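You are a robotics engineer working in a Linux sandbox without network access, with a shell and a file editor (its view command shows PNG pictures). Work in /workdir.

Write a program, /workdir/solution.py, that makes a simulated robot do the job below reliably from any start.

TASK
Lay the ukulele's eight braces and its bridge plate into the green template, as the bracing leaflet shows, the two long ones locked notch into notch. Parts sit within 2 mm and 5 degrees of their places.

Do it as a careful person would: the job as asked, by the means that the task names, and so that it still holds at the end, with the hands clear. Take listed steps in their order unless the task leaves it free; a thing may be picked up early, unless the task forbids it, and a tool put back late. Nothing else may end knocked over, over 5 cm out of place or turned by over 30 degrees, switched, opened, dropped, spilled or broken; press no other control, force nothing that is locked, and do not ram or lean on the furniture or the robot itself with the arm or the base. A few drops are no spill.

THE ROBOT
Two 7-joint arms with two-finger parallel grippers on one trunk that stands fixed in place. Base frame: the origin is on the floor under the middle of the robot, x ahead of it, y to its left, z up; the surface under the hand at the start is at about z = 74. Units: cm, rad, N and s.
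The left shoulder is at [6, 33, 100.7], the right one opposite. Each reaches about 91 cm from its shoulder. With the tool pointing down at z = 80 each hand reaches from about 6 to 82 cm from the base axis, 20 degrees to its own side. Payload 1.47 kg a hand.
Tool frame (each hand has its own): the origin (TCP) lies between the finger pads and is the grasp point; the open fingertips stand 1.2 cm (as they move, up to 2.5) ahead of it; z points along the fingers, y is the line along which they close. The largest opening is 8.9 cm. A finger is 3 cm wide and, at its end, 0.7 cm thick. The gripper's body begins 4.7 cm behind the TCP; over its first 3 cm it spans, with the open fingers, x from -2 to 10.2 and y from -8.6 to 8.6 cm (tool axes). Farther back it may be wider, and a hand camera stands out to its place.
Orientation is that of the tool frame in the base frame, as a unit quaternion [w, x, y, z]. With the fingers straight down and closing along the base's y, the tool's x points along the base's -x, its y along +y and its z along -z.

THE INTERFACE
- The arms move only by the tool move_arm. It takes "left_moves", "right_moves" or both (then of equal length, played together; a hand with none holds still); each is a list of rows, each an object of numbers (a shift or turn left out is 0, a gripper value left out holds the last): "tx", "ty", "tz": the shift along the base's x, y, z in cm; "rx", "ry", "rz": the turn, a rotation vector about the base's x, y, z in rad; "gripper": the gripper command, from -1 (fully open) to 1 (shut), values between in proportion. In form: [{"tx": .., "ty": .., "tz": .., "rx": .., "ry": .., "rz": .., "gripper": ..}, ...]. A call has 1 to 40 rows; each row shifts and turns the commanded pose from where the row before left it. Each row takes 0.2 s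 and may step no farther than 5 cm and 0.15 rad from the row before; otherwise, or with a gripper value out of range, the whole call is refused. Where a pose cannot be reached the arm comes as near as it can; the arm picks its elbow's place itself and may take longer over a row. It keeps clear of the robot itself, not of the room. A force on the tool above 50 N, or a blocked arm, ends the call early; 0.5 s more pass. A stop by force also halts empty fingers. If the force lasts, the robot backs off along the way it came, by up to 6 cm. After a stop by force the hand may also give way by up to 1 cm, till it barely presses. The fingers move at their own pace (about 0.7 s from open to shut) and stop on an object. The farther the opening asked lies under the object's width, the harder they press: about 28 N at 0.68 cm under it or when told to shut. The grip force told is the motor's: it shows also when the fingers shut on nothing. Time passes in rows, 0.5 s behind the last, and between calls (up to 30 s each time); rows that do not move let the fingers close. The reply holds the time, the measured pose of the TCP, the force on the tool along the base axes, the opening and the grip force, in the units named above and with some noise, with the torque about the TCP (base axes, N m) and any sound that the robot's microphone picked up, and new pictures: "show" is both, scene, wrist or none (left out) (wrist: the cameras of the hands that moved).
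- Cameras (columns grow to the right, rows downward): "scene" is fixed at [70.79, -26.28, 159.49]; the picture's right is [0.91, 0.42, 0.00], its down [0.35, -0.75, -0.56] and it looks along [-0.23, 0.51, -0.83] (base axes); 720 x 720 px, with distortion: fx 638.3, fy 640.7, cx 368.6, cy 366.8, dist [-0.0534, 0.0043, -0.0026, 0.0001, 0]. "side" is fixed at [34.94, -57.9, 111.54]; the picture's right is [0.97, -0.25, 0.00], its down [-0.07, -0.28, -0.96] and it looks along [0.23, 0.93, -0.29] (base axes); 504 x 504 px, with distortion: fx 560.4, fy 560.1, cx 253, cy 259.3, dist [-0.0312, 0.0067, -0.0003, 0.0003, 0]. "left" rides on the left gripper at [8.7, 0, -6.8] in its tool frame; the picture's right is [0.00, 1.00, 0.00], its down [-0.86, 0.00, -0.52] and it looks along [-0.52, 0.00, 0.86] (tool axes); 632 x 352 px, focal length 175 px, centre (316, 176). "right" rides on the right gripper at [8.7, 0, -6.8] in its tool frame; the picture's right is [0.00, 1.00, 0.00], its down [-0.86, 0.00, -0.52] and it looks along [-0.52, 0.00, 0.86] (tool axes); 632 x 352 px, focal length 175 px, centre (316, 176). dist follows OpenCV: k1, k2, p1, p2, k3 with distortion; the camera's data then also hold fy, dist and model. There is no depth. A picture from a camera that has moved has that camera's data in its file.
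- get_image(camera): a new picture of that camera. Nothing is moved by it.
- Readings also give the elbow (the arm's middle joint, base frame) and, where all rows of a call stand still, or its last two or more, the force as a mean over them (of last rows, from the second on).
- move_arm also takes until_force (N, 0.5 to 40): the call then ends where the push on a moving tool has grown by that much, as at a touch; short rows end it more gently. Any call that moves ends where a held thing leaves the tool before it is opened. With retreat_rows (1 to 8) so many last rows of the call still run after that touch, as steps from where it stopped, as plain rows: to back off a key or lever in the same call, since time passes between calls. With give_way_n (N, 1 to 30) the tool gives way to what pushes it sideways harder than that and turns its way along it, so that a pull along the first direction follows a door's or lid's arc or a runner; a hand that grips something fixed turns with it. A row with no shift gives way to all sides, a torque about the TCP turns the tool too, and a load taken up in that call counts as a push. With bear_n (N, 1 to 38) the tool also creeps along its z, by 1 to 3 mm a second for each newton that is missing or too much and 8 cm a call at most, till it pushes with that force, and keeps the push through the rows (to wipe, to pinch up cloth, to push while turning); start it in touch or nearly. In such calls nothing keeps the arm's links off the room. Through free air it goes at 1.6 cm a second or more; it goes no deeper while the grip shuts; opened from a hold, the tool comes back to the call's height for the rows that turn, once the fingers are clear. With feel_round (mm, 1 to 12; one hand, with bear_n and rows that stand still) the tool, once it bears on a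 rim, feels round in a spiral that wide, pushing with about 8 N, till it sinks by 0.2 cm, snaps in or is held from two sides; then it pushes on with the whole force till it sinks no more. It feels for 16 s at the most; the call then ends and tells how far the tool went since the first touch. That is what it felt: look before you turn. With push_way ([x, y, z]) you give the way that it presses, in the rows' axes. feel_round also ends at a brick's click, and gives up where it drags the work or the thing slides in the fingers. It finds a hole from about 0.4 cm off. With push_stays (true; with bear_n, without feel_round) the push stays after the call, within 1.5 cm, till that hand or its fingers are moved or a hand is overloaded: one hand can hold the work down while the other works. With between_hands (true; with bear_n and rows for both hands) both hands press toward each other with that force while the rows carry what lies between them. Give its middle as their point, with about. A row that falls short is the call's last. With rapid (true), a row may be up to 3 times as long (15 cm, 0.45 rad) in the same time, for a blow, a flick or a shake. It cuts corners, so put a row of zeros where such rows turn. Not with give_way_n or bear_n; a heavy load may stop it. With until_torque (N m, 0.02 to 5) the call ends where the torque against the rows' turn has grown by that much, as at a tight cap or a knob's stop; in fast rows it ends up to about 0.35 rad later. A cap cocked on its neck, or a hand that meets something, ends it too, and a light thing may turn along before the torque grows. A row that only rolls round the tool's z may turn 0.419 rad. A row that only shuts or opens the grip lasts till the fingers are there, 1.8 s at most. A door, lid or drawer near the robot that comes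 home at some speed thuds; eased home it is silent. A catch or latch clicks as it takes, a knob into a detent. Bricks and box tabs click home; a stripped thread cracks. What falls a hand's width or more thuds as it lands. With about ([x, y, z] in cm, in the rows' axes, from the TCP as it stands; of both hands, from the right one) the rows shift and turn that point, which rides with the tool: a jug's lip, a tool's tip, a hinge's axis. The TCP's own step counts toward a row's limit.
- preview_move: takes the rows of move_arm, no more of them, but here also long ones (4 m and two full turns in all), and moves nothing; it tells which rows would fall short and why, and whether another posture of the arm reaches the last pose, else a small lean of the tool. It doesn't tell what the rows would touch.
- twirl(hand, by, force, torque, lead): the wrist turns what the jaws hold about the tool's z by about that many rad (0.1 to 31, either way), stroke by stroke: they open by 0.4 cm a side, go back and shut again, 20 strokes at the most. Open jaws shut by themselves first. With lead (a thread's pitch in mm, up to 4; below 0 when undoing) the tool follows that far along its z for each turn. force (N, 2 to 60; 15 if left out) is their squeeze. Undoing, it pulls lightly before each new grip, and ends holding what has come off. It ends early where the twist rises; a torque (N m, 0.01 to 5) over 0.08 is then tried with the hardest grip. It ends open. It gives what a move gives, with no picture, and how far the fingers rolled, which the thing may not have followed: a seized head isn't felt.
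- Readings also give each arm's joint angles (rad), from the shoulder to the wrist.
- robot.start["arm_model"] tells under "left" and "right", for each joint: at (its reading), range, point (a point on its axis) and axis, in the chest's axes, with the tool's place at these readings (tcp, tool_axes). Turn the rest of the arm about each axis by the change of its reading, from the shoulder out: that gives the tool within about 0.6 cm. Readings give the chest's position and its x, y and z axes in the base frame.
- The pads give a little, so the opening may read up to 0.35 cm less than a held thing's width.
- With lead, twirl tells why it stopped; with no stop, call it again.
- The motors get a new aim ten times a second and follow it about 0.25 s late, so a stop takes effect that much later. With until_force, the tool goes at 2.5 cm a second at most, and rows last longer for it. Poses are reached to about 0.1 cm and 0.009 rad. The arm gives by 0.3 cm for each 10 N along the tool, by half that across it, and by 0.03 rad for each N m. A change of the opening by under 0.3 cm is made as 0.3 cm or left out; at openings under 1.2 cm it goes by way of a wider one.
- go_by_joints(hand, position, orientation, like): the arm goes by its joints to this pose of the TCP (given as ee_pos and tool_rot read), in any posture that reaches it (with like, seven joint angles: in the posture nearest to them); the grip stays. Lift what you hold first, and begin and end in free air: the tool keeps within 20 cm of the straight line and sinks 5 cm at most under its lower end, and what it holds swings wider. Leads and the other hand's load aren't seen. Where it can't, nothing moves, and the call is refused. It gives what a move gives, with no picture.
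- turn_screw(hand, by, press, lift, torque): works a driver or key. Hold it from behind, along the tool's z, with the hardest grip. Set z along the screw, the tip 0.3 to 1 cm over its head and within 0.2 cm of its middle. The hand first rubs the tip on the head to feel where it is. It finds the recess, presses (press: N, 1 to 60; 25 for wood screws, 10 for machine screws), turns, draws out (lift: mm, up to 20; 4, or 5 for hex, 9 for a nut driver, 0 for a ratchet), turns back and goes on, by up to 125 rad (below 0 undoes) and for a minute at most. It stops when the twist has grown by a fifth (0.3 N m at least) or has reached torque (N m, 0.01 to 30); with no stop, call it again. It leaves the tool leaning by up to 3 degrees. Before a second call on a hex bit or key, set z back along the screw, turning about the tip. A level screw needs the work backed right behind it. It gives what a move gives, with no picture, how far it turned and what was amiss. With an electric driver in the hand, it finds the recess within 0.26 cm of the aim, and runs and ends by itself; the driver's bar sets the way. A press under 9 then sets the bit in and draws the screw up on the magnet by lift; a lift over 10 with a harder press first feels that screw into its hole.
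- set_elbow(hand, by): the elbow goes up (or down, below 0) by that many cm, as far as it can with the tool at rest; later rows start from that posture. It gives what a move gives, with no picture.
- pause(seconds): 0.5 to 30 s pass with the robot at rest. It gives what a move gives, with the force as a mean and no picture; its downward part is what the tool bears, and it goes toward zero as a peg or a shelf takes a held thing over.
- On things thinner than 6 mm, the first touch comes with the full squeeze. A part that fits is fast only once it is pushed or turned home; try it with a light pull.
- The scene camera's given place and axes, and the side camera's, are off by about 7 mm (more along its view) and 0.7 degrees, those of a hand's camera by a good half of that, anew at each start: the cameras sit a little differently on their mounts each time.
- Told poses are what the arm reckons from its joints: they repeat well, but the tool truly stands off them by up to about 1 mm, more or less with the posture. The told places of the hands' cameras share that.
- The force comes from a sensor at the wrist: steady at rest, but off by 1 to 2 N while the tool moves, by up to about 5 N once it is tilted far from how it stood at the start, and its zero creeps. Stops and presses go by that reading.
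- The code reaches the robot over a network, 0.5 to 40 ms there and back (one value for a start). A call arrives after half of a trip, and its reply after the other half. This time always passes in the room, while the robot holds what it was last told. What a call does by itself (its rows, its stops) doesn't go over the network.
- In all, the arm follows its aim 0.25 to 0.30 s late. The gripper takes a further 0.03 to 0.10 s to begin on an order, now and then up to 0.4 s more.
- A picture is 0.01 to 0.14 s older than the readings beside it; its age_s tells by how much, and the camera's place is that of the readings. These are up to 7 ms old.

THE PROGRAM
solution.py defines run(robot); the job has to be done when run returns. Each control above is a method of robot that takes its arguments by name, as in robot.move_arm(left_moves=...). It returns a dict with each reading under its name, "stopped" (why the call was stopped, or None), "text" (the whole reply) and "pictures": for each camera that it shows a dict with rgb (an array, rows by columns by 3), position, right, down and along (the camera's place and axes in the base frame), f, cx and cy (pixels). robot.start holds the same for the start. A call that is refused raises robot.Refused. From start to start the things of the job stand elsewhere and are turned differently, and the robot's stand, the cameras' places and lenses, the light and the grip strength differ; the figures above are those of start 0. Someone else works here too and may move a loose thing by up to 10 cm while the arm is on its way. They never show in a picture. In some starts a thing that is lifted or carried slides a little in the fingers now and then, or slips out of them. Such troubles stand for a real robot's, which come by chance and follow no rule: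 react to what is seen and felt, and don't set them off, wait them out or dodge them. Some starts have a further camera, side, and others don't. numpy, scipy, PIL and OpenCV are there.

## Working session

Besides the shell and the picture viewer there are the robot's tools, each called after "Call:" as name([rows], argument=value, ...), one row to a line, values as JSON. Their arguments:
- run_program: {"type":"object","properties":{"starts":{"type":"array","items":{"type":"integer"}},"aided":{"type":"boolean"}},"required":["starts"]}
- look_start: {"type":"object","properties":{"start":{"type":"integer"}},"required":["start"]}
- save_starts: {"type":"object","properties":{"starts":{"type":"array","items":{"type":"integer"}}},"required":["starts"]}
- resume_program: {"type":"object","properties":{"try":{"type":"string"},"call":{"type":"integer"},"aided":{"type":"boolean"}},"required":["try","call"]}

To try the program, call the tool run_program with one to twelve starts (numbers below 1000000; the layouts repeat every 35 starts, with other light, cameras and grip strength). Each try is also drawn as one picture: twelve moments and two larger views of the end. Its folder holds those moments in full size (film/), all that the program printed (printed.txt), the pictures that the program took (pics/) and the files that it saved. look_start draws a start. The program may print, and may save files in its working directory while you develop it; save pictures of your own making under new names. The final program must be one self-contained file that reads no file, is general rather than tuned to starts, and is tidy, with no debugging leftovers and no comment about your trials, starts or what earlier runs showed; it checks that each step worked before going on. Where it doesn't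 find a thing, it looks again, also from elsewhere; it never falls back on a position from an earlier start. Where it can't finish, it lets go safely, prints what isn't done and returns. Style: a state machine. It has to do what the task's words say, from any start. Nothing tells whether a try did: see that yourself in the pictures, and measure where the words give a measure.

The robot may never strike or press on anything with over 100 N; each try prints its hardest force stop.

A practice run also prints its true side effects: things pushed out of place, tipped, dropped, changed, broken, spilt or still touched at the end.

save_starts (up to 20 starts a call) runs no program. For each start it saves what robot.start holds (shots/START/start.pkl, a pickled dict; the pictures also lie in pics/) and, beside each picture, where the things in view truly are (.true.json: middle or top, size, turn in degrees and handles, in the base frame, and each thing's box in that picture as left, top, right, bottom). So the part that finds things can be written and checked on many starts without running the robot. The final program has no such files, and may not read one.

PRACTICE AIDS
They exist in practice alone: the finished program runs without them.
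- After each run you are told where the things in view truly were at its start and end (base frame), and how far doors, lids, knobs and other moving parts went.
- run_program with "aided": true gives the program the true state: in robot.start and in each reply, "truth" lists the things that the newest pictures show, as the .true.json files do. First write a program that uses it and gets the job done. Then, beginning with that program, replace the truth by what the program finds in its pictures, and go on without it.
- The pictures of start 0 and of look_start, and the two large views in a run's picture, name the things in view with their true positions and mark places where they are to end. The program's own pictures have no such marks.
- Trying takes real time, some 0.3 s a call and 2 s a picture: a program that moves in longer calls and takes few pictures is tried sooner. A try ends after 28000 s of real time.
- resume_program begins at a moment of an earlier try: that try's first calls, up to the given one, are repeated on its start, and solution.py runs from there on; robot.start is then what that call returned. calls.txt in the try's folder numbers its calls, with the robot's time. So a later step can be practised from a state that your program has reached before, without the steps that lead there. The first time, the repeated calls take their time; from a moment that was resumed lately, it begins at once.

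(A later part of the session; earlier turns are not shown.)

```bash
cd /workdir && cat src/g_plan.py
```

```text
# ---------------------------------------------------------------- choosing grasps

LOOK_FROM = 4.5                # how far back along its fingers the hand looks before it grasps
RELEASE_GAP = 0.35
CARRY_OVER_TEMPLATE = 2.8
HANDS_APART = 3.8              # along a brace that goes from hand to hand
HUB = {"left": (-10.0, 0.0, 0.0), "right": (-12.0, -28.0, 0.0)}      # open air, in the template frame


def block(xs, ys, zs):
    return np.array(list(product(xs, ys, zs)), float)


def finger_points(opening):
    """The fingertips, in the tool frame."""
    tip, half = tip_ahead(opening), opening / 2
    return block(np.linspace(-1.5, 1.5, 7), (-half - 0.7, -half, half, half + 0.7), (tip, tip - 0.6))


@lru_cache(None)
def hand_points(opening):
    """The surface of the hand with its camera, in the tool frame."""
    tip, half = tip_ahead(opening), opening / 2
    across, widest = np.linspace(-1.5, 1.5, 5), 5.1 + 0.8 * half
    pieces = [finger_points(opening)]
    for y, z in ((half + 1.3, tip - 1.2), (half + 1.3, tip - 2.4), (half + 1.7, tip - 3.8),
                 ((half + 1.7 + widest) / 2, tip - 5.0), (widest, tip - 6.2), (widest, tip - 7.5)):
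        pieces.append(block(across, (-y, y), (z,)))
    pieces.append(block((-2.2, 2.2), (-5.3, 0, 5.3), (-4.7, -8.0)))
    pieces.append(block((-5.7,), (-2.5, 2.5), (-7.5, -13.0)))
    pieces.append(block((7.0, 10.6), (-2.3, 2.3), (-5.0, -9.0)))
    pieces += [flat(np.array([5.6 * unit(a) for a in rad(np.arange(0, 360, 30))]), z) for z in (-13.0, -19.0, -26.0)]
    return np.vstack(pieces)


@dataclass
class Grasp:
    hand: str
    p: np.ndarray
    yaw: float
    tilt: tuple
    opening: float
    by_ends: bool = False
    direct: bool = False       # whether the part can go from it straight into its slot, or into the other hand
    drag: np.ndarray = None    # for shut fingers on the part's top: how far they draw it along

    @property
    def frame(self):
        return Frame(self.p, attitude(self.yaw, self.tilt))

    @property
    def pose(self):
        return self.p, self.yaw, self.tilt

    def lookout(self, room, part):
        """A pose short of the grasp, with the camera as nearly over the part's end as there is room for."""
        ahead = self.frame.axes[:, 0] * [1, 1, 0]
        ahead /= np.linalg.norm(ahead)
        p = self.backed_off(LOOK_FROM)
        short = (self.frame.axes @ CAMERA_ON_TOOL + p) @ ahead + 0.5 - (part.points() @ ahead).max()
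        for share in (1.0, 0.6, 0.3):
            there = replace(self, p=p - share * max(short, 0.0) * ahead)
            if in_reach(self.hand, *there.pose) and there.clearance(room, []) > min(1.0, self.clearance(room, [])):
                return there
        return replace(self, p=p)

    def backed_off(self, by):
        return self.p - by * self.frame.axes[:, 2]

    def reachable(self):
        return all(in_reach(self.hand, self.backed_off(by), self.yaw, self.tilt) for by in (0.0, LOOK_FROM))

    def clearance(self, room, things):
        for other in room.shunned:
            if other.hand == self.hand and np.linalg.norm(other.p - self.p) < 1.6 and abs(wrap(other.yaw - self.yaw)) < 0.8:
                return -9.0
        return room.clearance(self.frame.out(hand_points(round(self.opening, 1))), things)

    def carried(self, source, target):
        """The same hold on a part that has gone from one level frame to another."""
        return replace(self, p=target.out(source.into(self.p)), yaw=self.yaw + target.yaw - source.yaw)


def plumb_grasp(part, hand, flip, along, gap, aside=0.0, higher=0.0):
    """Straight down across the part, with a gap on either side."""
    opening = part.kind.width + 2 * gap
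    p = part.frame.out(np.array([along, aside, part.kind.grip_height + higher])) + tip_ahead(opening) * UP
    return Grasp(hand, p, part.frame.yaw + flip * np.pi, (0.0, 0.0), opening)


def leaning_grasp(part, hand, yaw, tilt, along, gap, lowest):
    """The fingers round the part at a lean, their lowest corner that high over its underside.

    None where too little of the part comes between them."""
    axes, points, opening = attitude(yaw, tilt), part.points(), part.kind.width + 2 * gap
    floor = part.frame.out(np.array([along, 0.0, 0.0]))[2]
    shares = np.linspace(0, 1, 6)[:, None, None]
    points = (points + shares * (part.frame.out(edges_of(part.kind)[0] * [1, 1, 0]) - points)).reshape(-1, 3)
    corner = np.array([-np.clip(4 * axes[2, 0], -1.2, 1.2), 0.0, tip_ahead(opening)])
    p = part.frame.out(np.array([along, 0.0, 0.3])) - axes @ corner
    for _ in range(3):
        p[2] = floor + lowest - (finger_points(opening) @ axes[2]).min()
        q = (points - p) @ axes
        q = q[(np.abs(q[:, 0]) < 1.6) & (q[:, 2] < tip_ahead(opening) + 0.1)]
        if len(q) < 4:
            return None
        opening = max(np.ptp(q[:, 1]), part.kind.width) + 2 * gap
        p = p + axes[:, 1] * (q[:, 1].max() + q[:, 1].min()) / 2
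    p[2] = floor + lowest - (finger_points(opening) @ axes[2]).min()
    q = (points - p) @ axes
    deep = q[(np.abs(q[:, 0]) < 1.4) & (q[:, 2] < tip_ahead(opening) - min(0.3, part.kind.height / 2))]
    sides = part.frame.into(deep @ axes.T + p)[:, 1]
    if len(deep) < 4 or np.ptp(sides) < 0.9 * part.kind.width:
        return None
    return Grasp(hand, p, yaw, tilt, float(opening))


def places_along(kind):
    """Where along a part it may be held, the best first."""
    limit = 0.3 if kind is PLATE or kind.standing is FINGER else kind.length / 2 - kind.scallop + 0.3 + (kind is NECK)
    places = [s for s in np.arange(-7.0, 7.1, 0.5) if abs(s) <= limit]
    return sorted((s for s in places if not (kind.notch and abs(s - NOTCH_AT) < 1.0)), key=abs)


def seat_of(room, slot):
    return room.template.then(Frame.level((slot.u, slot.v), -SLOT_DEPTH, slot.angle))


def seating(room, part, grasp, slot, laid):
    """The level frame in which the left hand, holding the part so, can lay it into the slot."""
    seat, best = seat_of(room, slot), None
    for frame in [seat] + [seat.half_turned()] * (not part.kind.handed):
        there = grasp.carried(part.frame, frame)
        points = there.frame.out(hand_points(round(part.kind.width + 2 * RELEASE_GAP, 1)))
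        twist = abs(wrap(there.yaw - heading("left", there.p) - WRIST_MIDDLE))
        if there.reachable() and all(other.distance(points).min() > 0.3 for other in laid):
            best = min(best or (np.inf, None), (twist, frame), key=lambda entry: entry[0])


def direct_grasp(room, part, slot, things, laid):
    """A plumb grasp by the left hand that also suits the slot; for a toppled brace, one that suits the other hand."""
    if part.kind.toppled:
        along = 1.35 if part.kind.toppled is FINGER else HANDS_APART / 2
        grasps = [plumb_grasp(part, hand, flip, side * along, 0.6) for hand, flip in (("right", 1), ("left", 0))
                  for side in (1, -1)]
        return next((replace(grasp, direct=True) for grasp in grasps
                     if grasp.reachable() and grasp.clearance(room, things) > 0.35), None)
    spare = max(0.0, part.kind.height - part.kind.grip_height - 0.55)
    options = []
    for (gap, need, cost), along, flip in product(((0.6, 0.35, 0), (0.4, 0.25, 3), (0.27, 0.14, 6)),
                                                  places_along(part.kind), (0, 1)):
        for aside, higher in ((0, 0), (0, spare), (0.1, spare), (-0.1, spare)):
            options.append((cost + abs(along) + 3 * higher + 10 * abs(aside), gap, need, along, flip, aside, higher))
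    for _, gap, need, along, flip, aside, higher in sorted(options):
        grasp = plumb_grasp(part, "left", flip, along, gap, aside, higher)
        if grasp.reachable() and grasp.clearance(room, things) > need and seating(room, part, grasp, slot, laid):
            return replace(grasp, direct=True)
    return None


def end_grasp(room, part, things):
    """A short brace taken by its two ends, for which the fingers need room on one side of it only."""
    if part.kind.standing is not FINGER:
        return None
    options = []
    for pitch, turned, reach, gap in product(range(-48, 49, 8), range(-18, 19, 6), np.arange(0.3, 2.8, 0.3), (0.6, 0.35)):
        skew = FINGER.length / 2 * np.sin(rad(abs(turned)))
        if 0.25 + skew < reach < 2.8 - skew and (reach + skew) * np.tan(rad(abs(pitch))) < 0.29:
            cost = abs(pitch) + abs(turned) + 10 * abs(reach - 1.5) - 40 * gap
            options.append((cost, rad(pitch), rad(turned), reach, gap))
    for (_, pitch, turned, reach, gap), hand, flip in product(sorted(options), ("right", "left"), (1, -1)):
        yaw, opening = part.frame.yaw + flip * np.pi / 2 + turned, FINGER.length + 2 * gap
        axes, side = attitude(yaw, (0.0, pitch)), -1.0 if pitch > 0 else 1.0
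        corner = part.frame.origin + side * reach * attitude(yaw)[:, 0]          # the fingertips' lowest
        p = corner - axes @ [side * 1.5, 0.0, tip_ahead(opening)]
        grasp = Grasp(hand, p, yaw, (0.0, pitch), opening, by_ends=True)
        if grasp.reachable() and grasp.clearance(room, things) > 0.25:
            return grasp
    return None


def any_grasp(room, part, things, gap, need, limit):
    """The least leaning grasp, by either hand, that will do to move the part somewhere better."""
    leans = [(np.abs(lean) @ [1.0, 0.4, 0.7], *lean)
             for lean in product(range(-30, 31, 5), range(-48, 49, 8), range(-30, 31, 10))]
    lows = (0.0,) if part.kind is PLATE else (0.15, 0.45)
    for _, roll, pitch, turned in sorted(lean for lean in leans if lean[0] <= limit):
        for hand, flip in product(("right", "left"), (0, 1)):
            yaw, tilt = part.frame.yaw + flip * np.pi + rad(turned), (rad(roll), rad(pitch))
            axes = attitude(yaw, tilt)
            for along in (along for along in places_along(part.kind) if along % 1 == 0):
                rough = Grasp(hand, part.frame.out(np.array([along, 0.0, 0.8])) - 2.5 * axes[:, 2], yaw, tilt, 1.2)
                if not in_reach(hand, rough.p, yaw, tilt, 1.5) or rough.clearance(room, []) < need - 0.9:
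                    continue
                for lowest in lows:
                    grasp = leaning_grasp(part, hand, yaw, tilt, along, gap, lowest)
                    if grasp and grasp.reachable() and grasp.clearance(room, things) > need:
                        return grasp
    return None


def stray_grasp(room, part, things):
    """The plumb grasp with the most room for the fingers, of a part that lies on the board or on other things."""
    room, kind, options = replace(room, sunk=1.2), part.kind, []
    limit = max(kind.length / 2 - 1.5, 1.5)
    gaps = (1.2, 0.7, 0.4) if kind is PLATE else (0.7, 0.4)
    for gap, along, depth, hand, flip in product(gaps, np.linspace(-limit, limit, 9), (0.9, 0.5), SHOULDER, (0, 1)):
        higher = max(kind.top(max(abs(along) - 1.0, 0.0)) - depth, 0.0) - kind.grip_height
        grasp = plumb_grasp(part, hand, flip, along, gap, higher=higher)
        if grasp.reachable() and grasp.clearance(room, []) > 0.1:
            twist = abs(wrap(grasp.yaw - heading(hand, grasp.p) - WRIST_MIDDLE))
            cost = 0.4 * abs(along) / limit - 0.5 * depth - gap + 0.02 * twist + 0.1 * (hand == "right")
            clearance = grasp.clearance(room, things)
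            options.append((cost - 2 * min(clearance, 0.4) + 2 * (clearance < 0), grasp))
    return min(options, key=lambda option: option[0], default=(0.0, None))[1]


def touches(room, part, things):
    """Ways to press the shut fingers on the part's top, the steadiest first, and how far off its middle they bear."""
    kind, options = part.kind, []
    leans = {(roll * size, pitch * size) for roll, pitch in product((-1, 0, 1), repeat=2) for size in (10, 20, 30, 40)}
    end = max(kind.length / 2 - kind.scallop - 0.5 * (kind is not NECK), 0.0) // 0.5 * 0.5
    top = part.points()[edges_of(kind)[0][:, 2] > kind.height - 0.15]
    asides = np.arange(-0.3, 0.31, 0.3) if kind.width < 1 else np.arange(-0.9, 0.91, 0.3)
    for (roll, pitch), turned, along, aside in product(sorted(leans), range(0, 360, 30), {0.0, -end, end}, asides):
        yaw, tilt = part.frame.yaw + rad(turned), (rad(roll), rad(pitch))
        axes = attitude(yaw, tilt)
        face = part.frame.out(np.array([along, aside, kind.height]))
        tips = finger_points(0.0) @ axes.T + face - tip_ahead(0.0) * axes[:, 2]
        lowest = part.frame.into(tips[tips[:, 2] < tips[:, 2].min() + 0.01].mean(0))
        q = (top - face) @ axes
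        under = q[(np.abs(q[:, 0]) < 1.5) & (np.abs(q[:, 1]) < 0.7)]
        on_edge = abs(lowest[1]) < kind.width / 2 and kind.top(lowest[0]) == kind.height
        if not len(under) and not on_edge:
            continue
        rise = kind.height - lowest[2] if on_edge else under[:, 2].min() / axes[2, 2]
        bears = lowest if on_edge else part.frame.into(face + axes @ under[under[:, 2] < under[:, 2].min() + 0.02].mean(0))
        if lowest[2] + rise < 0.3:
            continue
        p = face + rise * UP - tip_ahead(0.0) * axes[:, 2]
        slope = np.degrees(np.arcsin(abs(axes[:, 2] @ part.frame.axes[:, 1])))
        risk = max(0.45 - kind.width / 2 + abs(lowest[1]), 0.0) * (slope > 5) if on_edge else 0.05 * max(slope - 20, 0)
        hands = [touch for touch in (Grasp(hand, p, yaw, tilt, 0.0) for hand in ("left", "right")) if touch.reachable()]
        clearance = hands[0].clearance(room, things) if hands else 0.0
        cost = abs(roll) + abs(pitch) + 0.3 * abs(wrap(turned, 180)) + 20 * abs(aside) + 8 * abs(along) + 150 * risk
        options += [(cost - 80 * min(clearance, 0.6), touch, bears[1]) for touch in hands if clearance > 0.15]
    return [option[1:] for option in sorted(options, key=lambda option: option[0])]


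def elbow_room(room, part, things):
    """How clear of all else the best of a few grasps of the part is, less something for a lean or a long reach."""
    best = -np.inf
    places = [along for along in places_along(part.kind) if along % 2 == 0]
    for (roll, pitch), flip, along in product(((0, 0), (15, 0), (-15, 0), (0, 30), (0, -30)), (0, 1), places):
        most = 0.9 - 0.02 * abs(roll) - 0.01 * abs(pitch)
        if most <= best:
            break
        yaw, tilt = part.frame.yaw + flip * np.pi, (rad(roll), rad(pitch))
        p = part.frame.out(np.array([along, 0.0, 0.5 + 0.025 * abs(pitch)])) - 2.5 * attitude(yaw, tilt)[:, 2]
        clearance = min(Grasp("left", p, yaw, tilt, part.kind.width + 1.0).clearance(room, things), most)
        if clearance > best:
            best = max(best, clearance - 1.0 * (not any(in_reach(hand, p, yaw, tilt) for hand in SHOULDER)))
    return best


def rolls_over(kind, aside, angle):
    """Whether a part topples that is pressed so far off its middle and drawn at that angle to its length."""
    return abs(aside + 0.55 * kind.height * np.sin(angle)) > kind.width / 2 + 0.01


def any_drag(room, part, things):
    """A touch on the part's top that draws it along the table to where there is more room to grasp it."""
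    points = part.points()
    gap = min(room.clearance(points, things), 0.4) - 0.05
    now, shifts = elbow_room(room, part, things), []
    for angle in rad(np.arange(0, 360, 10)):
        if rolls_over(part.kind, 0.0, angle):
            continue
        for distance in range(1, 15):
            shift = flat(distance * unit(part.frame.yaw + angle))
            if room.clearance(points + shift, things) < gap:
                break
            if distance > 4 and distance % 2:
                continue
            gain = elbow_room(room, Part(part.kind, Frame(part.frame.origin + shift, part.frame.axes)), things) - now
            if gain > 0.2:
                shifts.append((0.04 * distance - gain - (now + gain > 0.35), angle, tuple(shift)))
    options = touches(room, part, things)[:150] if shifts else []
    for (_, angle, shift), (touch, aside) in product(sorted(shifts)[:40], options):
        way = (replace(touch, p=touch.p + share * np.array(shift)) for share in (1.0, 0.75, 0.5, 0.25))
        if not rolls_over(part.kind, aside, angle) and all(
                step.reachable() and step.clearance(room, things) > 0.15 for step in way):
            return replace(touch, drag=np.array(shift))
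    return None


def meeting(room, lying, hand, along):
    """Where a toppled brace is held out to the other hand: its frame, and that hand's grasp and hold on it."""
    right, kind = hand == "right", lying.toppled
    lean, height, foot = np.pi / 4, 3.5, (-kind.height / 2, kind.width / 2)
    if lying.inverted:
        lean, height, foot = np.pi / 2, 12.0, (0.0, kind.height)
    x, _, z = room.template.origin
    offered = Frame(np.array([x - 19.0, 0.0, z + height]), about_z(0.0 if right else np.pi) @ turn([lean, 0.0, 0.0]))
    standing = offered.nudged([0.0, *foot, -2 * lean, 0.0, 0.0])
    opening = kind.width + 1.2
    tool = Frame(np.array([along - np.sign(along) * HANDS_APART, 0.0, 0.15 + tip_ahead(kind.width)]), attitude(np.pi * right))
    return offered, Grasp("left" if right else "right", *pose_of(standing.then(tool)), opening), Part(kind, tool.inverse())


def clear_route(room, arm, goal):
    """Poses by which the hand and its load get to the goal pose, clear of the room on the way."""
    points = hand_points(round(arm.opening, 1))
    if arm.held:
        points = np.vstack([points, arm.held.points()[::5]])
    start = arm.pose
    goal = (goal[0], wound(arm.hand, goal[0], goal[1]), np.array(goal[2], float))
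    lowest = min((points @ attitude(*pose[1:])[2]).min() for pose in (start, goal))
    least_height = room.template.origin[2] + CARRY_OVER_TEMPLATE + (not arm.held) - lowest
    height = max(goal[0][2], least_height)
    lift = height if in_reach(arm.hand, at(start[0], height), *start[1:]) else least_height
    start = (at(start[0], max(start[0][2], lift)), *start[1:])
    end = (at(goal[0], height), *goal[1:])
    hub = at(room.template.out(np.array(HUB[arm.hand])), height)
    routes = [[end], [(start[0], *end[1:]), end], [(end[0], *start[1:]), end],
              [(hub, *start[1:]), (hub, *end[1:]), end]]

    def clearance(route):
        least = np.inf
        for a, b in zip([start] + route, route):
            for t in np.linspace(0, 1, 2 + int(np.linalg.norm(b[0] - a[0]) / 2 + abs(b[1] - a[1]) / 0.1)):
                p, yaw, tilt = between(a, b, t)
                least = min(least, room.clearance(p + points @ attitude(yaw, tilt).T, []),
                            9 if in_reach(arm.hand, p, yaw, tilt, 0.7) else -0.2)
        return least

    enough = min(1.5, clearance([start]), room.clearance(end[0] + points @ attitude(*end[1:]).T, [])) - 0.1
    return [start] + max(routes, key=lambda route: min(clearance(route), enough)) + [goal]


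def parking_place(room, arm, slot, things, laid):
    """Where on the open table the hand can put its part down, best for a direct grasp."""
    kind, now = arm.held.kind, arm.frame.then(arm.held.frame)
    spots = [room.template.out(np.array([u, v, -TEMPLATE_OVER_TABLE]))
             for u in np.arange(-29.0, -3.0, 3.0) for v in np.arange(-35.0, 22.0, 3.0)]
    options = [(np.linalg.norm(spot - now.origin) + 6 * abs(angle), tuple(spot), angle)
               for spot in spots for angle in rad(np.arange(-180, 180, 30))
               if np.linalg.norm((spot - now.origin)[:2]) > 2.0]
    free = None
    for _, spot, angle in sorted(options):
        there = Part(kind, Frame.level(spot, room.table, now.yaw + angle))
        grasp = Grasp(arm.hand, *pose_of(there.frame.then(arm.held.frame.inverse())), arm.opening + 1.5)
        if grasp.reachable() and room.clearance(there.points(), things) > 2.5 and grasp.clearance(room, things) > 1.5:
            free = free or there
            if in_reach("left", there.middle + 3 * UP, np.pi, slack=-3.0) and direct_grasp(room, there, slot, things, laid):
                return there
    return free
```

```bash
cd /workdir && sed -n 1,350p src/h_job.py
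```

```text
# ---------------------------------------------------------------- the job

TABLE_GUESS = 74.0
DRAG_PRESS = 10.0
KINDS = (LOWER, NECK, TRANSVERSE, PLATE, LONG_TONE, SHORT_TONE, FINGER)     # UPPER has LOWER's outline

# Poses of the hands, and places of the camera that looks for the template, in the base frame.
RIGHT_PARKED = (np.array([42.0, -42.0, 95.0]), rad(-90), (0.0, 0.0))
LEFT_READY = (np.array([52.0, 30.0, 97.0]), rad(-180), (0.0, 0.0))
FIRST_LOOKS = ((70.0, 28.0, 102.0), (68.0, 40.0, 99.0), (68.0, 15.0, 99.0), (58.0, 28.0, 105.0))

# Places of the camera, from the template's middle: x, y, z, and the hand's yaw and pitch in degrees.
OVER_TEMPLATE = ((-6, 5, 19, -45, 0), (6, 5, 19, -135, 0), (3, 0, 21, -180, 25), (6, -6, 19, -225, 0), (-6, -6, 19, -310, 0))
LEFT_SURVEY = ((2, -17, 24, -225, 20), (-18, -10, 22, -90, 15), (-18, 16, 22, -90, 15), (0, 26, 22, -90, 20))
RIGHT_OVER_TEMPLATE = ((-8, -14, 22, -90, 20), (-6, -16, 20, -135, 25))
RIGHT_SURVEY = ((14, -30, 21, -160, 20), (-10, -28, 22, -90, 20))
INSPECTION = ((-3, -9, 15, -135, 10), (3, 0, 15, -135, 10), (0, 9, 15, -90, 10))


def bearing(force):
    return {"bear_n": force, "push_way": [0, 0, -1]}


def by_outline(kind):
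    """The kind as which a part is first seen."""
    return LOWER if kind.standing.notch else kind.standing


def pinched(part, tool):
    """The part in the tool frame, once the fingers have centred it and squared it between them."""
    frame = tool.relative(part.frame)
    index = int(np.argmax(np.abs(frame.axes[1, :2])))            # 0 where it is held by its ends
    across = frame.axes[:, index] * np.sign(frame.axes[1, index])
    axes = turn(np.cross(across, [0, 1, 0]) / np.sinc(np.arccos(min(across[1], 1)) / np.pi)) @ frame.axes
    middle = frame.into(np.zeros(3)) * [index, 0, 0] + UP * part.kind.height / 2
    return Part(part.kind, Frame(frame.out(middle) * [1, 0, 1] - axes @ middle, axes))


class GiveUp(Exception):
    """The job cannot be finished."""


class Job:
    """A state machine: each state is a method that returns the next one."""

    def __init__(self, robot):
        self.robot = robot
        self.left, self.right = Arm(robot, "left"), Arm(robot, "right")
        self.arm = self.left           # the one at work; the other is parked
        self.template = self.room = self.rest = None
        self.loose = []                # parts outside their slots, as last seen
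        self.laid = {}                 # slot: part
        self.doubtful = []             # slots whose parts are to be felt again
        self.searched = []             # places that were looked at in vain
        self.blocked = []              # places on the table that proved to be taken
        self.slot = self.part = self.grasp = None
        self.attempts = Counter()

    # ---- keeping track

    @property
    def seat(self):
        return seat_of(self.room, self.slot)

    def count(self, what, limit):
        """How often this has been tried before; gives up beyond the limit."""
        self.attempts[self.slot, what] += 1
        if self.attempts[self.slot, what] > limit:
            raise GiveUp(f"could not {what}")
        return self.attempts[self.slot, what] - 1

    def over_slot(self, frame):
        off = self.seat.relative(frame)
        return np.linalg.norm(off.origin[:2]) < 1.5 and abs(wrap(off.yaw, np.pi)) < 0.3

    def others(self):
        """All things but the part in work."""
        things = [part for part in self.loose if part is not self.part] + list(self.laid.values())
        return things + [self.rest] * (self.rest is not None)

    def missing(self, kind):
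        known = sum(by_outline(part.kind) is by_outline(kind) for part in self.loose + list(self.laid.values()))
        return known < sum(by_outline(slot.kind) is by_outline(kind) for slot in SLOTS)

    def is_new(self, part):
        return not any(overlap(part, old) for old in self.loose)

    def note(self, parts):
        """Takes newly seen parts into the list, in place of what was believed to lie there."""
        for part in parts:
            for old in [old for old in self.loose if overlap(old, part)]:
                if old.notch_known and part.kind.notch:
                    part.kind, part.notch_known = old.kind, True
                    if part.frame.axes[:, 0] @ old.frame.axes[:, 0] < 0:
                        part.frame = part.frame.half_turned()
                self.loose.remove(old)
            self.loose.append(part)
            if part.kind is PLATE and part.frame.origin[2] > self.room.table + 0.4:
                self.rest = Part(REST, Frame.level(part.frame.origin, self.room.table, part.frame.yaw))

    def doubt_near(self, part):
        """Laid parts near this one may have been disturbed."""
        self.doubtful = [slot for slot in reversed(SLOTS) if slot in self.laid and (
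            slot in self.doubtful or part.distance(self.laid[slot].points()).min() < 2.0)]

    def shun(self, grasp):
        self.room.shunned += (grasp,)

    # ---- moving and looking

    def parking_pose(self, arm):
        x, y, _ = self.template.origin
        return (np.array([x - 6, y + 10, 92.0]), rad(-90), (0.0, 0.0)) if arm is self.left else RIGHT_PARKED

    def use(self, hand):
        arm = self.left if hand == "left" else self.right
        if arm is not self.arm:
            self.reach(self.parking_pose(self.arm))
            self.arm = arm
        return arm

    def travel(self, pose, **options):
        """Goes to a pose through free air, keeping the elbow upright. False if the hand did not get there."""
        arm, (p, yaw, tilt) = self.arm, pose
        if self.room and p[1] > self.room.wall - 18 and abs(wound(arm.hand, p, yaw) - arm.yaw) > 0.6:
            x, _, z = self.template.origin                       # a long turn swings the elbow out: not by the wall
            stop = np.array([min(p[0], x - 4), self.room.wall - 24, z + 12])
            if in_reach(arm.hand, stop, yaw, tilt):
                self.travel((stop, yaw, tilt))
        route = clear_route(self.room, arm, pose) if self.room else [arm.pose, pose]
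        if arm.askew() and np.linalg.norm(arm.tilt) < 1.0 and (self.room is None or self.room.clearance(
                Frame(route[0][0], arm.R).out(hand_points(round(arm.opening, 1))), []) > 1.5):
            arm.move(route.pop(0))
            arm.set_posture(*arm.pose)
        arrived = arm.move(*route, **options) and arm.off_aim() < 0.6
        if arm.off_aim() > 0.2:
            arm.resync()
        return arrived

    def reach(self, pose, **options):
        """Travels to a pose; failing that, once more from open air and in a fresh posture."""
        if self.travel(pose, **options):
            return True
        print("NOT ARRIVED", self.arm.p, pose, self.arm.reply["text"][:200])  # dev
        hub = self.template.out(np.array(HUB[self.arm.hand]) + 13 * UP)
        self.arm.back_off(2.0)
        if self.travel((hub, self.arm.yaw, (0.0, 0.0))):
            self.arm.set_posture(hub, self.arm.yaw)
        return self.travel(pose, **options)

    def view(self):
        if self.arm.hand not in self.arm.reply["pictures"]:
            self.arm.send([{}], show="wrist")
        return View(self.arm)

    def look(self, camera, yaw, pitch):
        """A view from that place of the camera."""
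        tilt = (0.0, pitch)
        self.travel((camera - attitude(yaw, tilt) @ CAMERA_ON_TOOL, yaw, tilt), rest=1, show="wrist")
        return self.view()

    def survey(self, places, again=0):
        """Views from places round the template, each time from a little elsewhere and with the hand turned."""
        origin = self.template.origin + again * np.array([-1.5, -1.0, 2.0])
        return [self.look(origin + place, rad(yaw - 30 * again * np.sign(yaw + 180)), rad(pitch))
                for *place, yaw, pitch in places]

    def look_at(self, part, height, aside):
        """A view of a part from above it or beside it, by whichever hand gets there best."""
        target, options = part.middle, []
        camera = at(target[:2] + aside * unit(part.frame.yaw + np.pi / 2), target[2] + height)
        for hand, yaw, pitch in product(("left", "right"), rad(np.arange(-180, 180, 15)), rad([0, 15, 30, 45])):
            arm, axes = self.left if hand == "left" else self.right, attitude(yaw, (0.0, pitch))
            p = camera - axes @ CAMERA_ON_TOOL
            x, y, z = (target - camera) @ axes @ turn([0.0, -0.545, 0.0])
            if in_reach(hand, p, yaw, (0.0, pitch)) and 0.1 * z < x < 0.7 * z and abs(y) < 1.3 * z:
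                points = p + hand_points(0.0) @ axes.T
                if min(self.room.clearance(points, self.loose), points[:, 2].min() - self.room.table) > 1.0:
                    cost = 0.3 * abs(wound(hand, p, yaw) - arm.yaw) + abs(x / z - 0.4) + abs(y / z) + pitch
                    cost += 0.06 * part.kind.length * abs(np.cos(yaw - part.frame.yaw))      # the picture is widest across
                    options.append((cost + 5 * (arm is not self.arm), hand, yaw, pitch))
        if not options:
            return None
        _, hand, yaw, pitch = min(options)
        if self.use(hand).opening > 0.2:
            self.arm.set_opening(0.0)
        return self.look(camera, yaw, pitch)

    def balance_white(self, views):
        x, y, _ = self.template.origin
        colours, seen = Plan(x - 32, x - 16, y - 35, y + 25, TABLE_GUESS, 0.5).paint(views)
        if seen.any():
            grey = np.median(colours[seen], 0) / self.arm.white_balance
            self.arm.white_balance = grey.mean() / grey

    # ---- states: measuring the place of work

    def get_ready(self):
        for arm, pose in ((self.right, RIGHT_PARKED), (self.left, LEFT_READY)):
            arm.set_posture(*pose)
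            arm.set_opening(0.0)
        return self.locate_template

    def locate_template(self):
        camera = FIRST_LOOKS[self.count("find the template", len(FIRST_LOOKS))]
        self.template = find_template(self.look(np.array(camera), rad(-180), 0.0), TABLE_GUESS + TEMPLATE_OVER_TABLE)
        return self.measure_template if self.template else self.locate_template

    def measure_template(self):
        """Feels the template's height, and fits its place and the left camera's mounting to five views."""
        arm, views = self.arm, self.survey(OVER_TEMPLATE, self.count("measure the template", 3))
        self.balance_white(views)
        spot = self.template.out(np.array([-5.5, 0.5, tip_ahead(0.0)]))
        arm.move((spot + 6 * UP, rad(-270), (0.0, 0.0)), (spot + 1.5 * UP,))
        felt = arm.feel(-3.0 * UP, force=3)
        self.template.origin[2] = arm.p[2] - tip_ahead(0.0)
        arm.shift(12 * UP)
        template = calibrate(views, self.template, [1, 1, 1e-3, 1e-5, 1e-5, 0.05]) if felt else None
        if template is None:
            return self.measure_template
        self.template = template
        return partial(self.measure_room, views)

    def measure_room(self, views):
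        around = self.survey(LEFT_SURVEY, self.count("see the wall and the leaflet", 3))
        table = self.template.origin[2] - TEMPLATE_OVER_TABLE
        wall = find_wall(around[-1], self.template, table)
        leaflet = find_leaflet(views[1:4] + around[:1], self.template, table)
        if wall is None or leaflet is None:
            return partial(self.measure_room, self.survey(OVER_TEMPLATE, 1))
        self.room = Room(self.template, wall, leaflet)
        self.note(find_parts(views + around, self.room, KINDS))
        return self.measure_right_camera

    def measure_right_camera(self):
        self.use("right")
        for again in range(3):
            views = self.survey(RIGHT_OVER_TEMPLATE, again)
            self.balance_white(views)
            if calibrate(views, self.template, [1e-3, 1e-3, 1e-3, 1e-5, 1e-5, 1e-4]):
                break
        parts = find_parts(views + self.survey(RIGHT_SURVEY), self.room, KINDS)
        self.note([part for part in parts if part.middle[1] < self.template.origin[1] - 20 or self.is_new(part)])
        return self.take_stock

    def take_stock(self):
        """Looks over the table once more for parts that the hands may have hidden."""
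        for hand, places in (("right", RIGHT_SURVEY), ("left", LEFT_SURVEY)):
            if any(self.missing(kind) for kind in KINDS):
                self.use(hand)
                self.note(list(filter(self.is_new, find_parts(self.survey(places, 1), self.room, KINDS))))
        return self.next_slot

    # ---- states: finding the part

    def next_slot(self):
        self.part, self.searched, self.room.shunned = None, [], ()
        if self.doubtful:
            self.slot = self.doubtful.pop(0)
            return self.press
        self.slot = next((slot for slot in SLOTS if slot not in self.laid), None)
        return self.find_part if self.slot else self.inspect

    def find_part(self):
        kind = self.slot.kind
        fits = [part for part in self.loose if part.kind is kind
                or (by_outline(part.kind) is by_outline(kind) and not part.notch_known)]
        if not fits:
            return self.search
        self.part = min(fits, key=lambda part: (not part.stray, not part.notch_known,
                                                np.linalg.norm(part.middle - SHOULDER["left"])))
        unsure = self.part.kind.notch and not self.part.notch_known and not self.part.stray
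        return self.find_notch if unsure else self.choose_grasp

    def newcomers(self, views, kind):
        """The parts of that kind that the views show and that are not known yet. The other parts are noted."""
        parts = [part for part in find_parts(views, self.room, KINDS + postures(kind)[1:])
                 if part.kind is PLATE or not (self.rest and overlap(part, self.rest))]
        new = [part for part in parts if by_outline(part.kind) is kind
               and not any(by_outline(old.kind) is kind and overlap(old, part) for old in self.loose)]
        self.note([part for part in parts if part not in new and not part.kind.toppled])
        return new

    def leads(self, kind, again):
        """Looks over the whole table for a part of that kind, and then for anything that might be one."""
        views, hints = [], []
        for hand, places in (("left", OVER_TEMPLATE[1::3] + LEFT_SURVEY), ("right", RIGHT_SURVEY)):
            self.use(hand).set_opening(0.0)
            seen = self.survey(places, again)
            yield from self.newcomers(seen, kind)
            views += seen
        for view in views:
            rest = unexplained(view, self.room, kind, self.others())
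            hints += likely_places([rest], kind, view.camera.origin, 20.0, [self.room.table + 2.0])
        for _, frame in sorted(hints, key=lambda hint: -hint[0]):
            yield Part(kind, frame)

    def search(self):
        """Follows up the best lead to the part that has not been tried yet."""
        kind = by_outline(self.slot.kind)
        again = self.count("find the " + self.slot.kind.name, 8) % 3
        if not self.missing(kind):               # one cross brace was taken for the other
            for part in self.loose:
                part.notch_known = False
            return self.find_part
        for part in self.leads(kind, again):
            if all(np.linalg.norm((part.middle - place)[:2]) > 3.0 for place in self.searched):
                self.part = part
                self.loose.append(part)
                self.searched.append(part.middle)
                return self.examine
        self.searched = []
        return self.search

    def examine(self):
        """The part may not be as it was believed to lie: looks at that place from above and from both sides."""
        self.count("keep track of the " + self.slot.kind.name, 20)
        believed, kind, self.part = self.part, by_outline(self.part.kind), None
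        self.loose.remove(believed)
        views, found = [], []
        for height, aside in ((21.0, 0.0), (15.0, 9.0), (15.0, -9.0)):
            view = self.look_at(found[0] if found else believed, height, aside)
            if view:
                views.append(view)
                found += [part for part in self.newcomers([view], kind)
                          if np.linalg.norm(part.middle - believed.middle) < 14.0]
        part = next(filter(None, (true_posture(views, self.room, part) for part in found)), None)
        if part:
            part = level_or_propped(views, self.room, part, self.others())
        elif views:
            part = find_stray(views, self.room, kind, believed.middle, self.others())
        if part and part.stray:
            self.loose.append(part)
            self.doubt_near(part)
        elif part:
            self.note([part])
            return self.next_slot if self.doubtful else self.find_part
        elif self.over_slot(believed.frame) and not believed.stray:      # it may have fallen in
            return partial(self.press, suspect=True)
        return self.find_part

    def find_notch(self):
        """Tells the two cross braces apart, and which way round they lie."""
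        again = self.count("make out the notch", 12) % 3
        side = np.sign(self.part.frame.into(self.template.origin)[1])
        for aside in (11.0, -11.0, 7.0, -7.0):
            view = self.look_at(self.part, 14.0 + again, side * aside)
            if view is None:
                continue
```

```bash
cd /workdir && sed -n 351,700p src/h_job.py
```

```text
            part = fit_part([view], self.part, ON_A_LEVEL, (5, 3, 2), [self.room.table_mask(view)])
            top, under = notch_side(view, part, "top"), notch_side(view, part, "under")
            print("notch", round(top, 2), round(under, 2), round(part.certainty(1), 2))  # dev
            if part.score > 0.6 and max(abs(top), abs(under)) > 0.25:
                self.part.kind = LOWER if abs(top) > abs(under) else UPPER
                self.part.frame = part.frame if max(top, under, key=abs) > 0 else part.frame.half_turned()
                self.part.notch_known = True
                return self.find_part
        return self.examine

    # ---- states: getting hold of it

    def choose_grasp(self):
        self.count("get a hold on the " + self.slot.kind.name, 20)
        room, part, things = self.room, self.part, self.others()
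        if self.rest and not part.stray and self.rest.distance(part.frame.out(np.array([2.0, 0.0, -0.1]))) < 0:
            things.remove(self.rest)             # the plate lies on it
        if part.stray:
            best = stray_grasp(room, part, things)
        else:
            best = direct_grasp(room, part, self.slot, things, self.laid.values())
        self.grasp = (best or end_grasp(room, part, things) or any_grasp(room, part, things, 0.5, 0.3, 30)
                      or any_drag(room, part, things) or any_grasp(room, part, things, 0.28, 0.12, 99))
        if self.grasp is None:
            room.shunned = ()
            return self.examine
        return self.approach

    def approach(self):
        """Brings the hand short of the grasp, and measures the part again from there."""
        grasp, part = self.grasp, self.part
        self.use(grasp.hand)
        pose = (grasp.backed_off(LOOK_FROM), grasp.yaw, grasp.tilt) if part.stray else grasp.lookout(self.room, part).pose
        if not self.reach(pose, opening=grasp.opening, rest=1, show="wrist"):
            self.shun(grasp)
            return self.choose_grasp
        if not part.stray:
            view = self.view()
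            masks = [self.room.table_mask(view)]
            fit = fit_part([view], part, ON_A_LEVEL, (8, 5, 3, 2), masks)
            print("off", part.frame.into(fit.frame.origin)[:2].round(1), round(fit.certainty(1), 2), end=" ")  # dev
            if fit.certainty(1) < 0.5:
                return self.examine
            self.grasp, part.frame = grasp.carried(part.frame, fit.frame), fit.frame
        return self.take if grasp.drag is None else self.drag

    def descend(self, above, below):
        """Comes down to the grasp and feels on; how high over it the fingers have ended."""
        arm, grasp = self.arm, self.grasp
        arm.move((grasp.backed_off(LOOK_FROM), grasp.yaw, grasp.tilt), (grasp.backed_off(2.4),))
        if arm.move((grasp.backed_off(above),), step=0.5, until_force=6) and above:
            arm.feel(grasp.p - below * UP - arm.aim)
        off = arm.p - grasp.p
        print("down", off.round(2), end=" ")  # dev
        return off[2] if np.linalg.norm(off[:2]) < 0.4 else np.inf

    def missed(self):
        self.shun(self.grasp)
        self.arm.move((self.grasp.backed_off(LOOK_FROM),), step=2.5)
        return self.examine

    def drag(self):
        """Draws the part toward the open with the fingertips on its top, as long as they stay on it."""
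        arm, shift = self.arm, self.grasp.drag
        if abs(self.descend(0.8, 0.6)) > 0.35:
            return self.missed
        start, stretches = arm.p, int(np.ceil(np.linalg.norm(shift) / 2.0))
        for _ in range(3):
            if arm.force[2] < DRAG_PRESS - 1.5:
                arm.shift(-0.045 * (DRAG_PRESS - arm.force[2]) * UP, step=0.1, rest=2)
        print("N%.1f" % arm.force[2], end=" ")  # dev
        for _ in range(stretches):
            moved = arm.shift(shift / stretches, step=0.25, rest=2, until_force=DRAG_PRESS)
            print("n%.1f" % arm.force[2], end=" ")  # dev
            sideways = abs((arm.p - start) @ self.part.frame.axes[:, 1])
            if not moved or arm.force[2] < 0.4 * DRAG_PRESS or sideways > 3 * self.part.kind.width:
                break
        print("DRAG", shift.round(1), (arm.p - start).round(1), arm.force)  # dev
        self.part.frame = Frame(self.part.frame.origin + (arm.p - start) * [1, 1, 0], self.part.frame.axes)
        over = at(arm.p, arm.p[2] + 1.0)
        arm.move((over,), (over - 3.5 * arm.R[:, 2],), step=1.0)
        return self.choose_grasp

    def take(self):
        arm, part = self.arm, self.part
        if part.stray:
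            high = self.descend(1.0, 0.6 if part.kind is PLATE else 0.2) - 0.2
        elif part.kind is PLATE or self.grasp.by_ends:           # too thin, unless the fingertips are right down
            high = self.descend(0.6, 0.3)
        else:
            high = self.descend(0.0, 0.0)
        if high > 0.3:
            return self.missed
        arm.set_opening(0.0)
        width = part.kind.length if self.grasp.by_ends else part.kind.width
        if arm.opening < 0.2 and part.kind is PLATE and self.over_slot(part.frame):      # it lies flush
            return self.release
        if arm.opening < 0.2 or (abs(arm.opening - width + 0.1) > 0.3 and not part.stray):
            print("WRONG WIDTH", arm.opening)  # dev
            arm.set_opening(self.grasp.opening)
            return self.missed
        arm.held = pinched(part, arm.frame)
        arm.shift(2.0 * UP, step=1.0)
        if not self.grasp.direct:
            return self.set_aside
        return self.hand_over if part.kind.toppled else self.align

    def dropped(self):
        """The part has left the fingers."""
        arm = self.arm
        fell = arm.frame.then(arm.held.frame)
        self.part.kind, self.part.notch_known, arm.held = arm.held.kind, False, None
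        on_board = outside_board(self.template, fell.origin) < 0
        self.part.frame = Frame.level(fell.origin, self.template.origin[2] if on_board else self.room.table, fell.yaw)
        arm.set_opening(self.grasp.opening)
        arm.back_off(LOOK_FROM)
        return self.examine

    def set_aside(self, before=0.0):
        """Puts the part down on the open table, to be taken afresh."""
        self.count("put the " + self.slot.kind.name + " down", 12)
        arm, part, things = self.arm, self.part, self.others() + self.blocked
        there = parking_place(self.room, arm, self.slot, things, self.laid.values())
        if there is None:
            raise GiveUp("no room to put the " + part.kind.name + " down")
        p, yaw, tilt = pose_of(there.frame.then(arm.held.frame.inverse()))
        p[2] = max(p[2], self.room.table - (finger_points(arm.opening) @ attitude(yaw, tilt)[2]).min())
        if not self.reach((p + 2.0 * UP, yaw, tilt)):
            self.blocked.append(there)
            return self.set_aside
        if arm.move((p + 0.9 * UP,), step=0.5, until_force=5):
            arm.feel(-1.8 * UP, force=3)
        print("aside", (arm.p - p).round(2), end=" ")  # dev
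        high = arm.p[2] - p[2]
        if high > 0.35 + 0.5 * part.stray:       # something lies there, or the part has slid down in the fingers
            self.blocked.append(there)
            arm.shift(2.0 * UP)
            if abs(high - before) > 0.2:
                return partial(self.set_aside, high)
            arm.feel(-2.5 * UP, force=3)
        unsure = part.stray or part.kind is not there.kind
        part.kind, part.frame = there.kind, there.frame
        arm.let_go(0.6)
        arm.back_off(LOOK_FROM)
        if unsure:
            return self.examine
        return self.next_slot if self.doubtful else self.find_part

    def hand_over(self):
        """Stands a toppled brace up: each hand leans by half the turn, and it goes from one to the other."""
        giver = self.arm
        along = giver.held.frame.into(np.zeros(3))[0]
        offered, grasp, held = meeting(self.room, giver.held.kind, giver.hand, along)
        if not self.reach(pose_of(offered.then(giver.held.frame.inverse()))):
            return self.set_aside
        taker = self.arm = self.left if grasp.hand == "left" else self.right
        self.grasp = grasp = replace(grasp, p=grasp.p + giver.frame.then(giver.held.frame).origin - offered.origin)
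        met = self.reach((grasp.backed_off(8.0), grasp.yaw, grasp.tilt), opening=grasp.opening) and abs(self.descend(0, 0)) < 0.25
        if met:
            taker.set_opening(0.0)
            met = abs(taker.opening - held.kind.width + 0.1) < 0.3
        print("MET", met, taker.opening, taker.force, taker.reply["text"][:150])  # dev
        if met:
            giver.let_go(0.5)
            taker.held, self.part.notch_known = held, False
        else:
            taker.set_opening(grasp.opening)
        self.arm, busy = (giver, taker) if met else (taker, giver)
        self.arm.back_off(9.0)
        self.use(busy.hand)
        return self.set_aside

    # ---- states: laying it

    def align(self):
        """Carries the part over its slot."""
        arm, seat = self.arm, self.seat
        self.count("lay the " + self.slot.kind.name, 8)
        way = seating(self.room, self.part, self.grasp, self.slot, self.laid.values())
        if way is None:
            return self.set_aside
        if way.axes[:, 0] @ seat.axes[:, 0] < 0:
            arm.held = arm.held.half_turned()
        over = seat.nudged([0, 0, CARRY_OVER_TEMPLATE + SLOT_DEPTH, 0, 0, 0])
        if not self.reach(pose_of(over.then(arm.held.frame.inverse())), rest=1):
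            return self.set_aside
        return {PLATE: self.lay_plate, UPPER: self.lock}.get(self.slot.kind, self.insert)

    def in_slot(self):
        """Where the held part is, from its seat."""
        return self.seat.into(self.arm.frame.then(self.arm.held.frame).origin)

    def touch_down(self, x, y, roll, pitch):
        """Lowers the held part, off its seat by x and y and at that lean, till it touches."""
        arm = self.arm
        height = 0.9 + pitch * self.slot.kind.length / 2
        start = self.seat.nudged([x, y, height + 0.3, -roll, pitch, 0])
        arm.move(pose_of(start.then(arm.held.frame.inverse())), step=1.5)
        lag = self.in_slot() - self.seat.into(start.origin)
        arm.shift(-self.seat.axes @ lag * [1, 1, 0] - 0.3 * UP)
        arm.feel(-(height + 0.3) * UP)
        self.report("A")  # dev

    def rock(self, pitch, shift, **options):
        """Brings the part to that pitch with no roll, turning it about its leading end."""
        arm = self.arm
        nose = arm.held.frame.nudged([self.slot.kind.length / 2, 0, 0, 0, 0, 0])
        now = Frame(arm.aim, attitude(arm.yaw, arm.tilt)).then(nose)
        lean = turn_of(now.axes.T @ self.seat.axes @ turn([0.0, pitch, 0.0]))
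        frames = [Frame(now.origin + t * self.seat.axes @ shift, now.axes @ turn(t * lean)) for t in (1 / 3, 2 / 3, 1)]
        arm.move(*[pose_of(frame.then(nose.inverse())) for frame in frames], step=0.1, rest=2, **options)
        self.report("R")  # dev

    def insert(self):
        """Sets one lower corner into the slot, slides to the slot's side and end, and lays the part down."""
        arm, kind, side, (x, y, _) = self.arm, self.slot.kind, self.slot.side, self.seat.axes.T
        roll, pitch = min(0.2, 0.15 / kind.width), np.clip(0.45 / kind.length, 0.035, 0.1)
        self.touch_down(-0.6, -0.2 * side, roll * side, pitch)
        if not arm.slide(1.0 * side * y, 0.25, force=6, **bearing(3)):
            return self.withdraw
        self.report("B")  # dev
        self.rock(pitch, [0.0, -0.04 * side, 0.0], **bearing(4))
        if not arm.slide((1.3 if kind is FINGER else 1.5) * x, 0.65, force=6, **bearing(3)):
            return self.withdraw
        self.report("D")  # dev
        self.rock(0.0, [-0.04, 0.0, 0.0], **bearing(7))
        return self.release if self.in_slot()[2] < 0.2 else self.withdraw

    def lock(self):
        """Finds the slot's end with the brace's tip, high over the lower one, and swings it down into the notch."""
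        arm, (x, y, _) = self.arm, self.seat.axes.T
        self.touch_down(-0.6, -0.2, 0.2, 0.165)
        arm.shift(-0.15 * UP)
        if not arm.slide(1.1 * y, 0.3):
            return self.withdraw
        self.report("B")  # dev
        self.rock(0.165, [0.0, -0.04, -0.12])
        if not arm.slide(1.5 * x, 0.65, force=3):
            return self.withdraw
        self.report("D")  # dev
        self.rock(0.08, [0.04, 0.0, 0.0])
        self.rock(0.035, [0.0, 0.0, 0.0], **bearing(3))
        for aside in (0.15, 0.15, -0.45, -0.15):                 # till notch meets notch
            if self.in_slot()[2] > 0.52:
                arm.shift(aside * y, step=0.05, rest=1, **bearing(3))
                self.report("W")  # dev
        if self.in_slot()[2] > 0.52:
            return self.withdraw
        self.rock(0.0, [0.0, 0.0, 0.0], **bearing(3))
        self.rock(0.0, [-0.04, 0.0, 0.0], **bearing(7))
        return self.release if self.in_slot()[2] < 0.2 else self.withdraw

    def lay_plate(self):
        """Lets the plate tip into its slot from behind, and pushes it home with one finger."""
        arm, short = self.arm, 0.55
        self.touch_down(0.0, -short, 0.0, 0.0)
        tips, arm.held = arm.p[2] - tip_ahead(arm.opening) - self.template.origin[2], None
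        arm.move((at(arm.aim, arm.p[2] + 0.1 - np.clip(tips, 0.0, 0.1)),), opening=PLATE.width + 2 * RELEASE_GAP, rest=3)
        arm.feel((RELEASE_GAP + short + 0.3) * self.seat.axes[:, 1], force=4, step=0.1)
        return self.release

    def withdraw(self):
        """The part has not gone in: lifts it out to take it afresh."""
        self.arm.resync()
        self.arm.shift(2.5 * UP, step=0.3)
        self.doubt_near(Part(self.slot.kind, self.seat))
        return self.set_aside

    def release(self):
        if self.arm.held:
            self.arm.let_go(RELEASE_GAP)
        self.arm.shift(LOOK_FROM * UP, step=2.0)
        self.loose.remove(self.part)
        return self.press

    def press(self, suspect=False):
        """Feels whether the part's top is at its height. If not, or if it is suspect, it is to be laid afresh."""
        arm, kind, seat = self.use("left"), self.slot.kind, self.seat
        along = {LOWER: 1.5, UPPER: NOTCH_AT}.get(kind, 0.0)
        spot = seat.out(np.array([along, -0.3 * (kind is PLATE), kind.height + tip_ahead(0.0)]))
        touch = min((Grasp("left", spot, seat.yaw + flip, (0.0, 0.0), 0.0) for flip in (0.0, np.pi)),
                    key=lambda one: abs(wound("left", spot, one.yaw) - arm.yaw) + 9 * (not one.reachable()))
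        self.reach((spot + 2.2 * UP, touch.yaw, touch.tilt), opening=0.0, rest=2)
        if arm.move((spot + 0.7 * UP,), step=0.5, until_force=5):
            arm.feel(-1.3 * UP, force=3)
        high = arm.p[2] - spot[2]
        print("PRESS %.2f" % high)  # dev
        arm.shift(LOOK_FROM * UP)
        if abs(high) < 0.15 and not suspect:
            self.laid[self.slot] = Part(kind, seat)
            return self.next_slot
        if kind is LOWER and SLOTS[1] in self.laid:          # the upper one has to come out first
            self.doubtful.append(self.slot)
            self.slot, high = SLOTS[1], 0.0
        self.laid.pop(self.slot, None)
        self.part = Part(self.slot.kind, self.seat.nudged([0, 0, max(high, 0.0), 0, 0, 0]), stray=True)
        self.loose.append(self.part)
        self.doubt_near(self.part)
        return self.choose_grasp if -0.15 < high < 0.6 else self.examine

    def inspect(self, suspects=()):
        """Looks whether each part lies in its slot. One that twice seems not to is laid afresh."""
        self.use("left")
        views = self.survey(INSPECTION, self.count("confirm that all parts lie in their slots", 8) % 2)
        wrong = [slot for slot in reversed(SLOTS) if not lies_so(views, self.laid[slot], self.laid.values())]
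        self.slot = next((slot for slot in wrong if slot in suspects), None)
        if self.slot:
            self.count("seat the " + self.slot.kind.name, 2)
            return partial(self.press, suspect=True)
        return partial(self.inspect, wrong) if wrong else None

    def report(self, tag):  # dev
        print(tag, *["%.2f" % v for v in self.in_slot()], "F%.0f,%.0f,%.0f" % tuple(self.seat.axes.T @ self.arm.force), end=" | ")  # dev

    def finish(self):
        """Puts down what is still held, and takes the hands out of the way."""
        arm = self.arm
        if arm.held:
            width, arm.held = arm.held.kind.width, None
            arm.feel((self.room.table - arm.p[2]) * UP, force=4, step=0.3)
            arm.set_opening(width + 1.0)
            arm.back_off(LOOK_FROM)
        if self.room:
            self.reach(self.parking_pose(arm))


def run(robot):
    job = Job(robot)
    state = job.get_ready
    while state:
        try:
            state = state()
        except Slipped:
            state = job.dropped
        except (GiveUp, robot.Refused) as reason:
            print(f"Not done: {reason}. Not laid:", ", ".join(slot.kind.name for slot in SLOTS if slot not in job.laid))
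            state = None
    job.finish()
```

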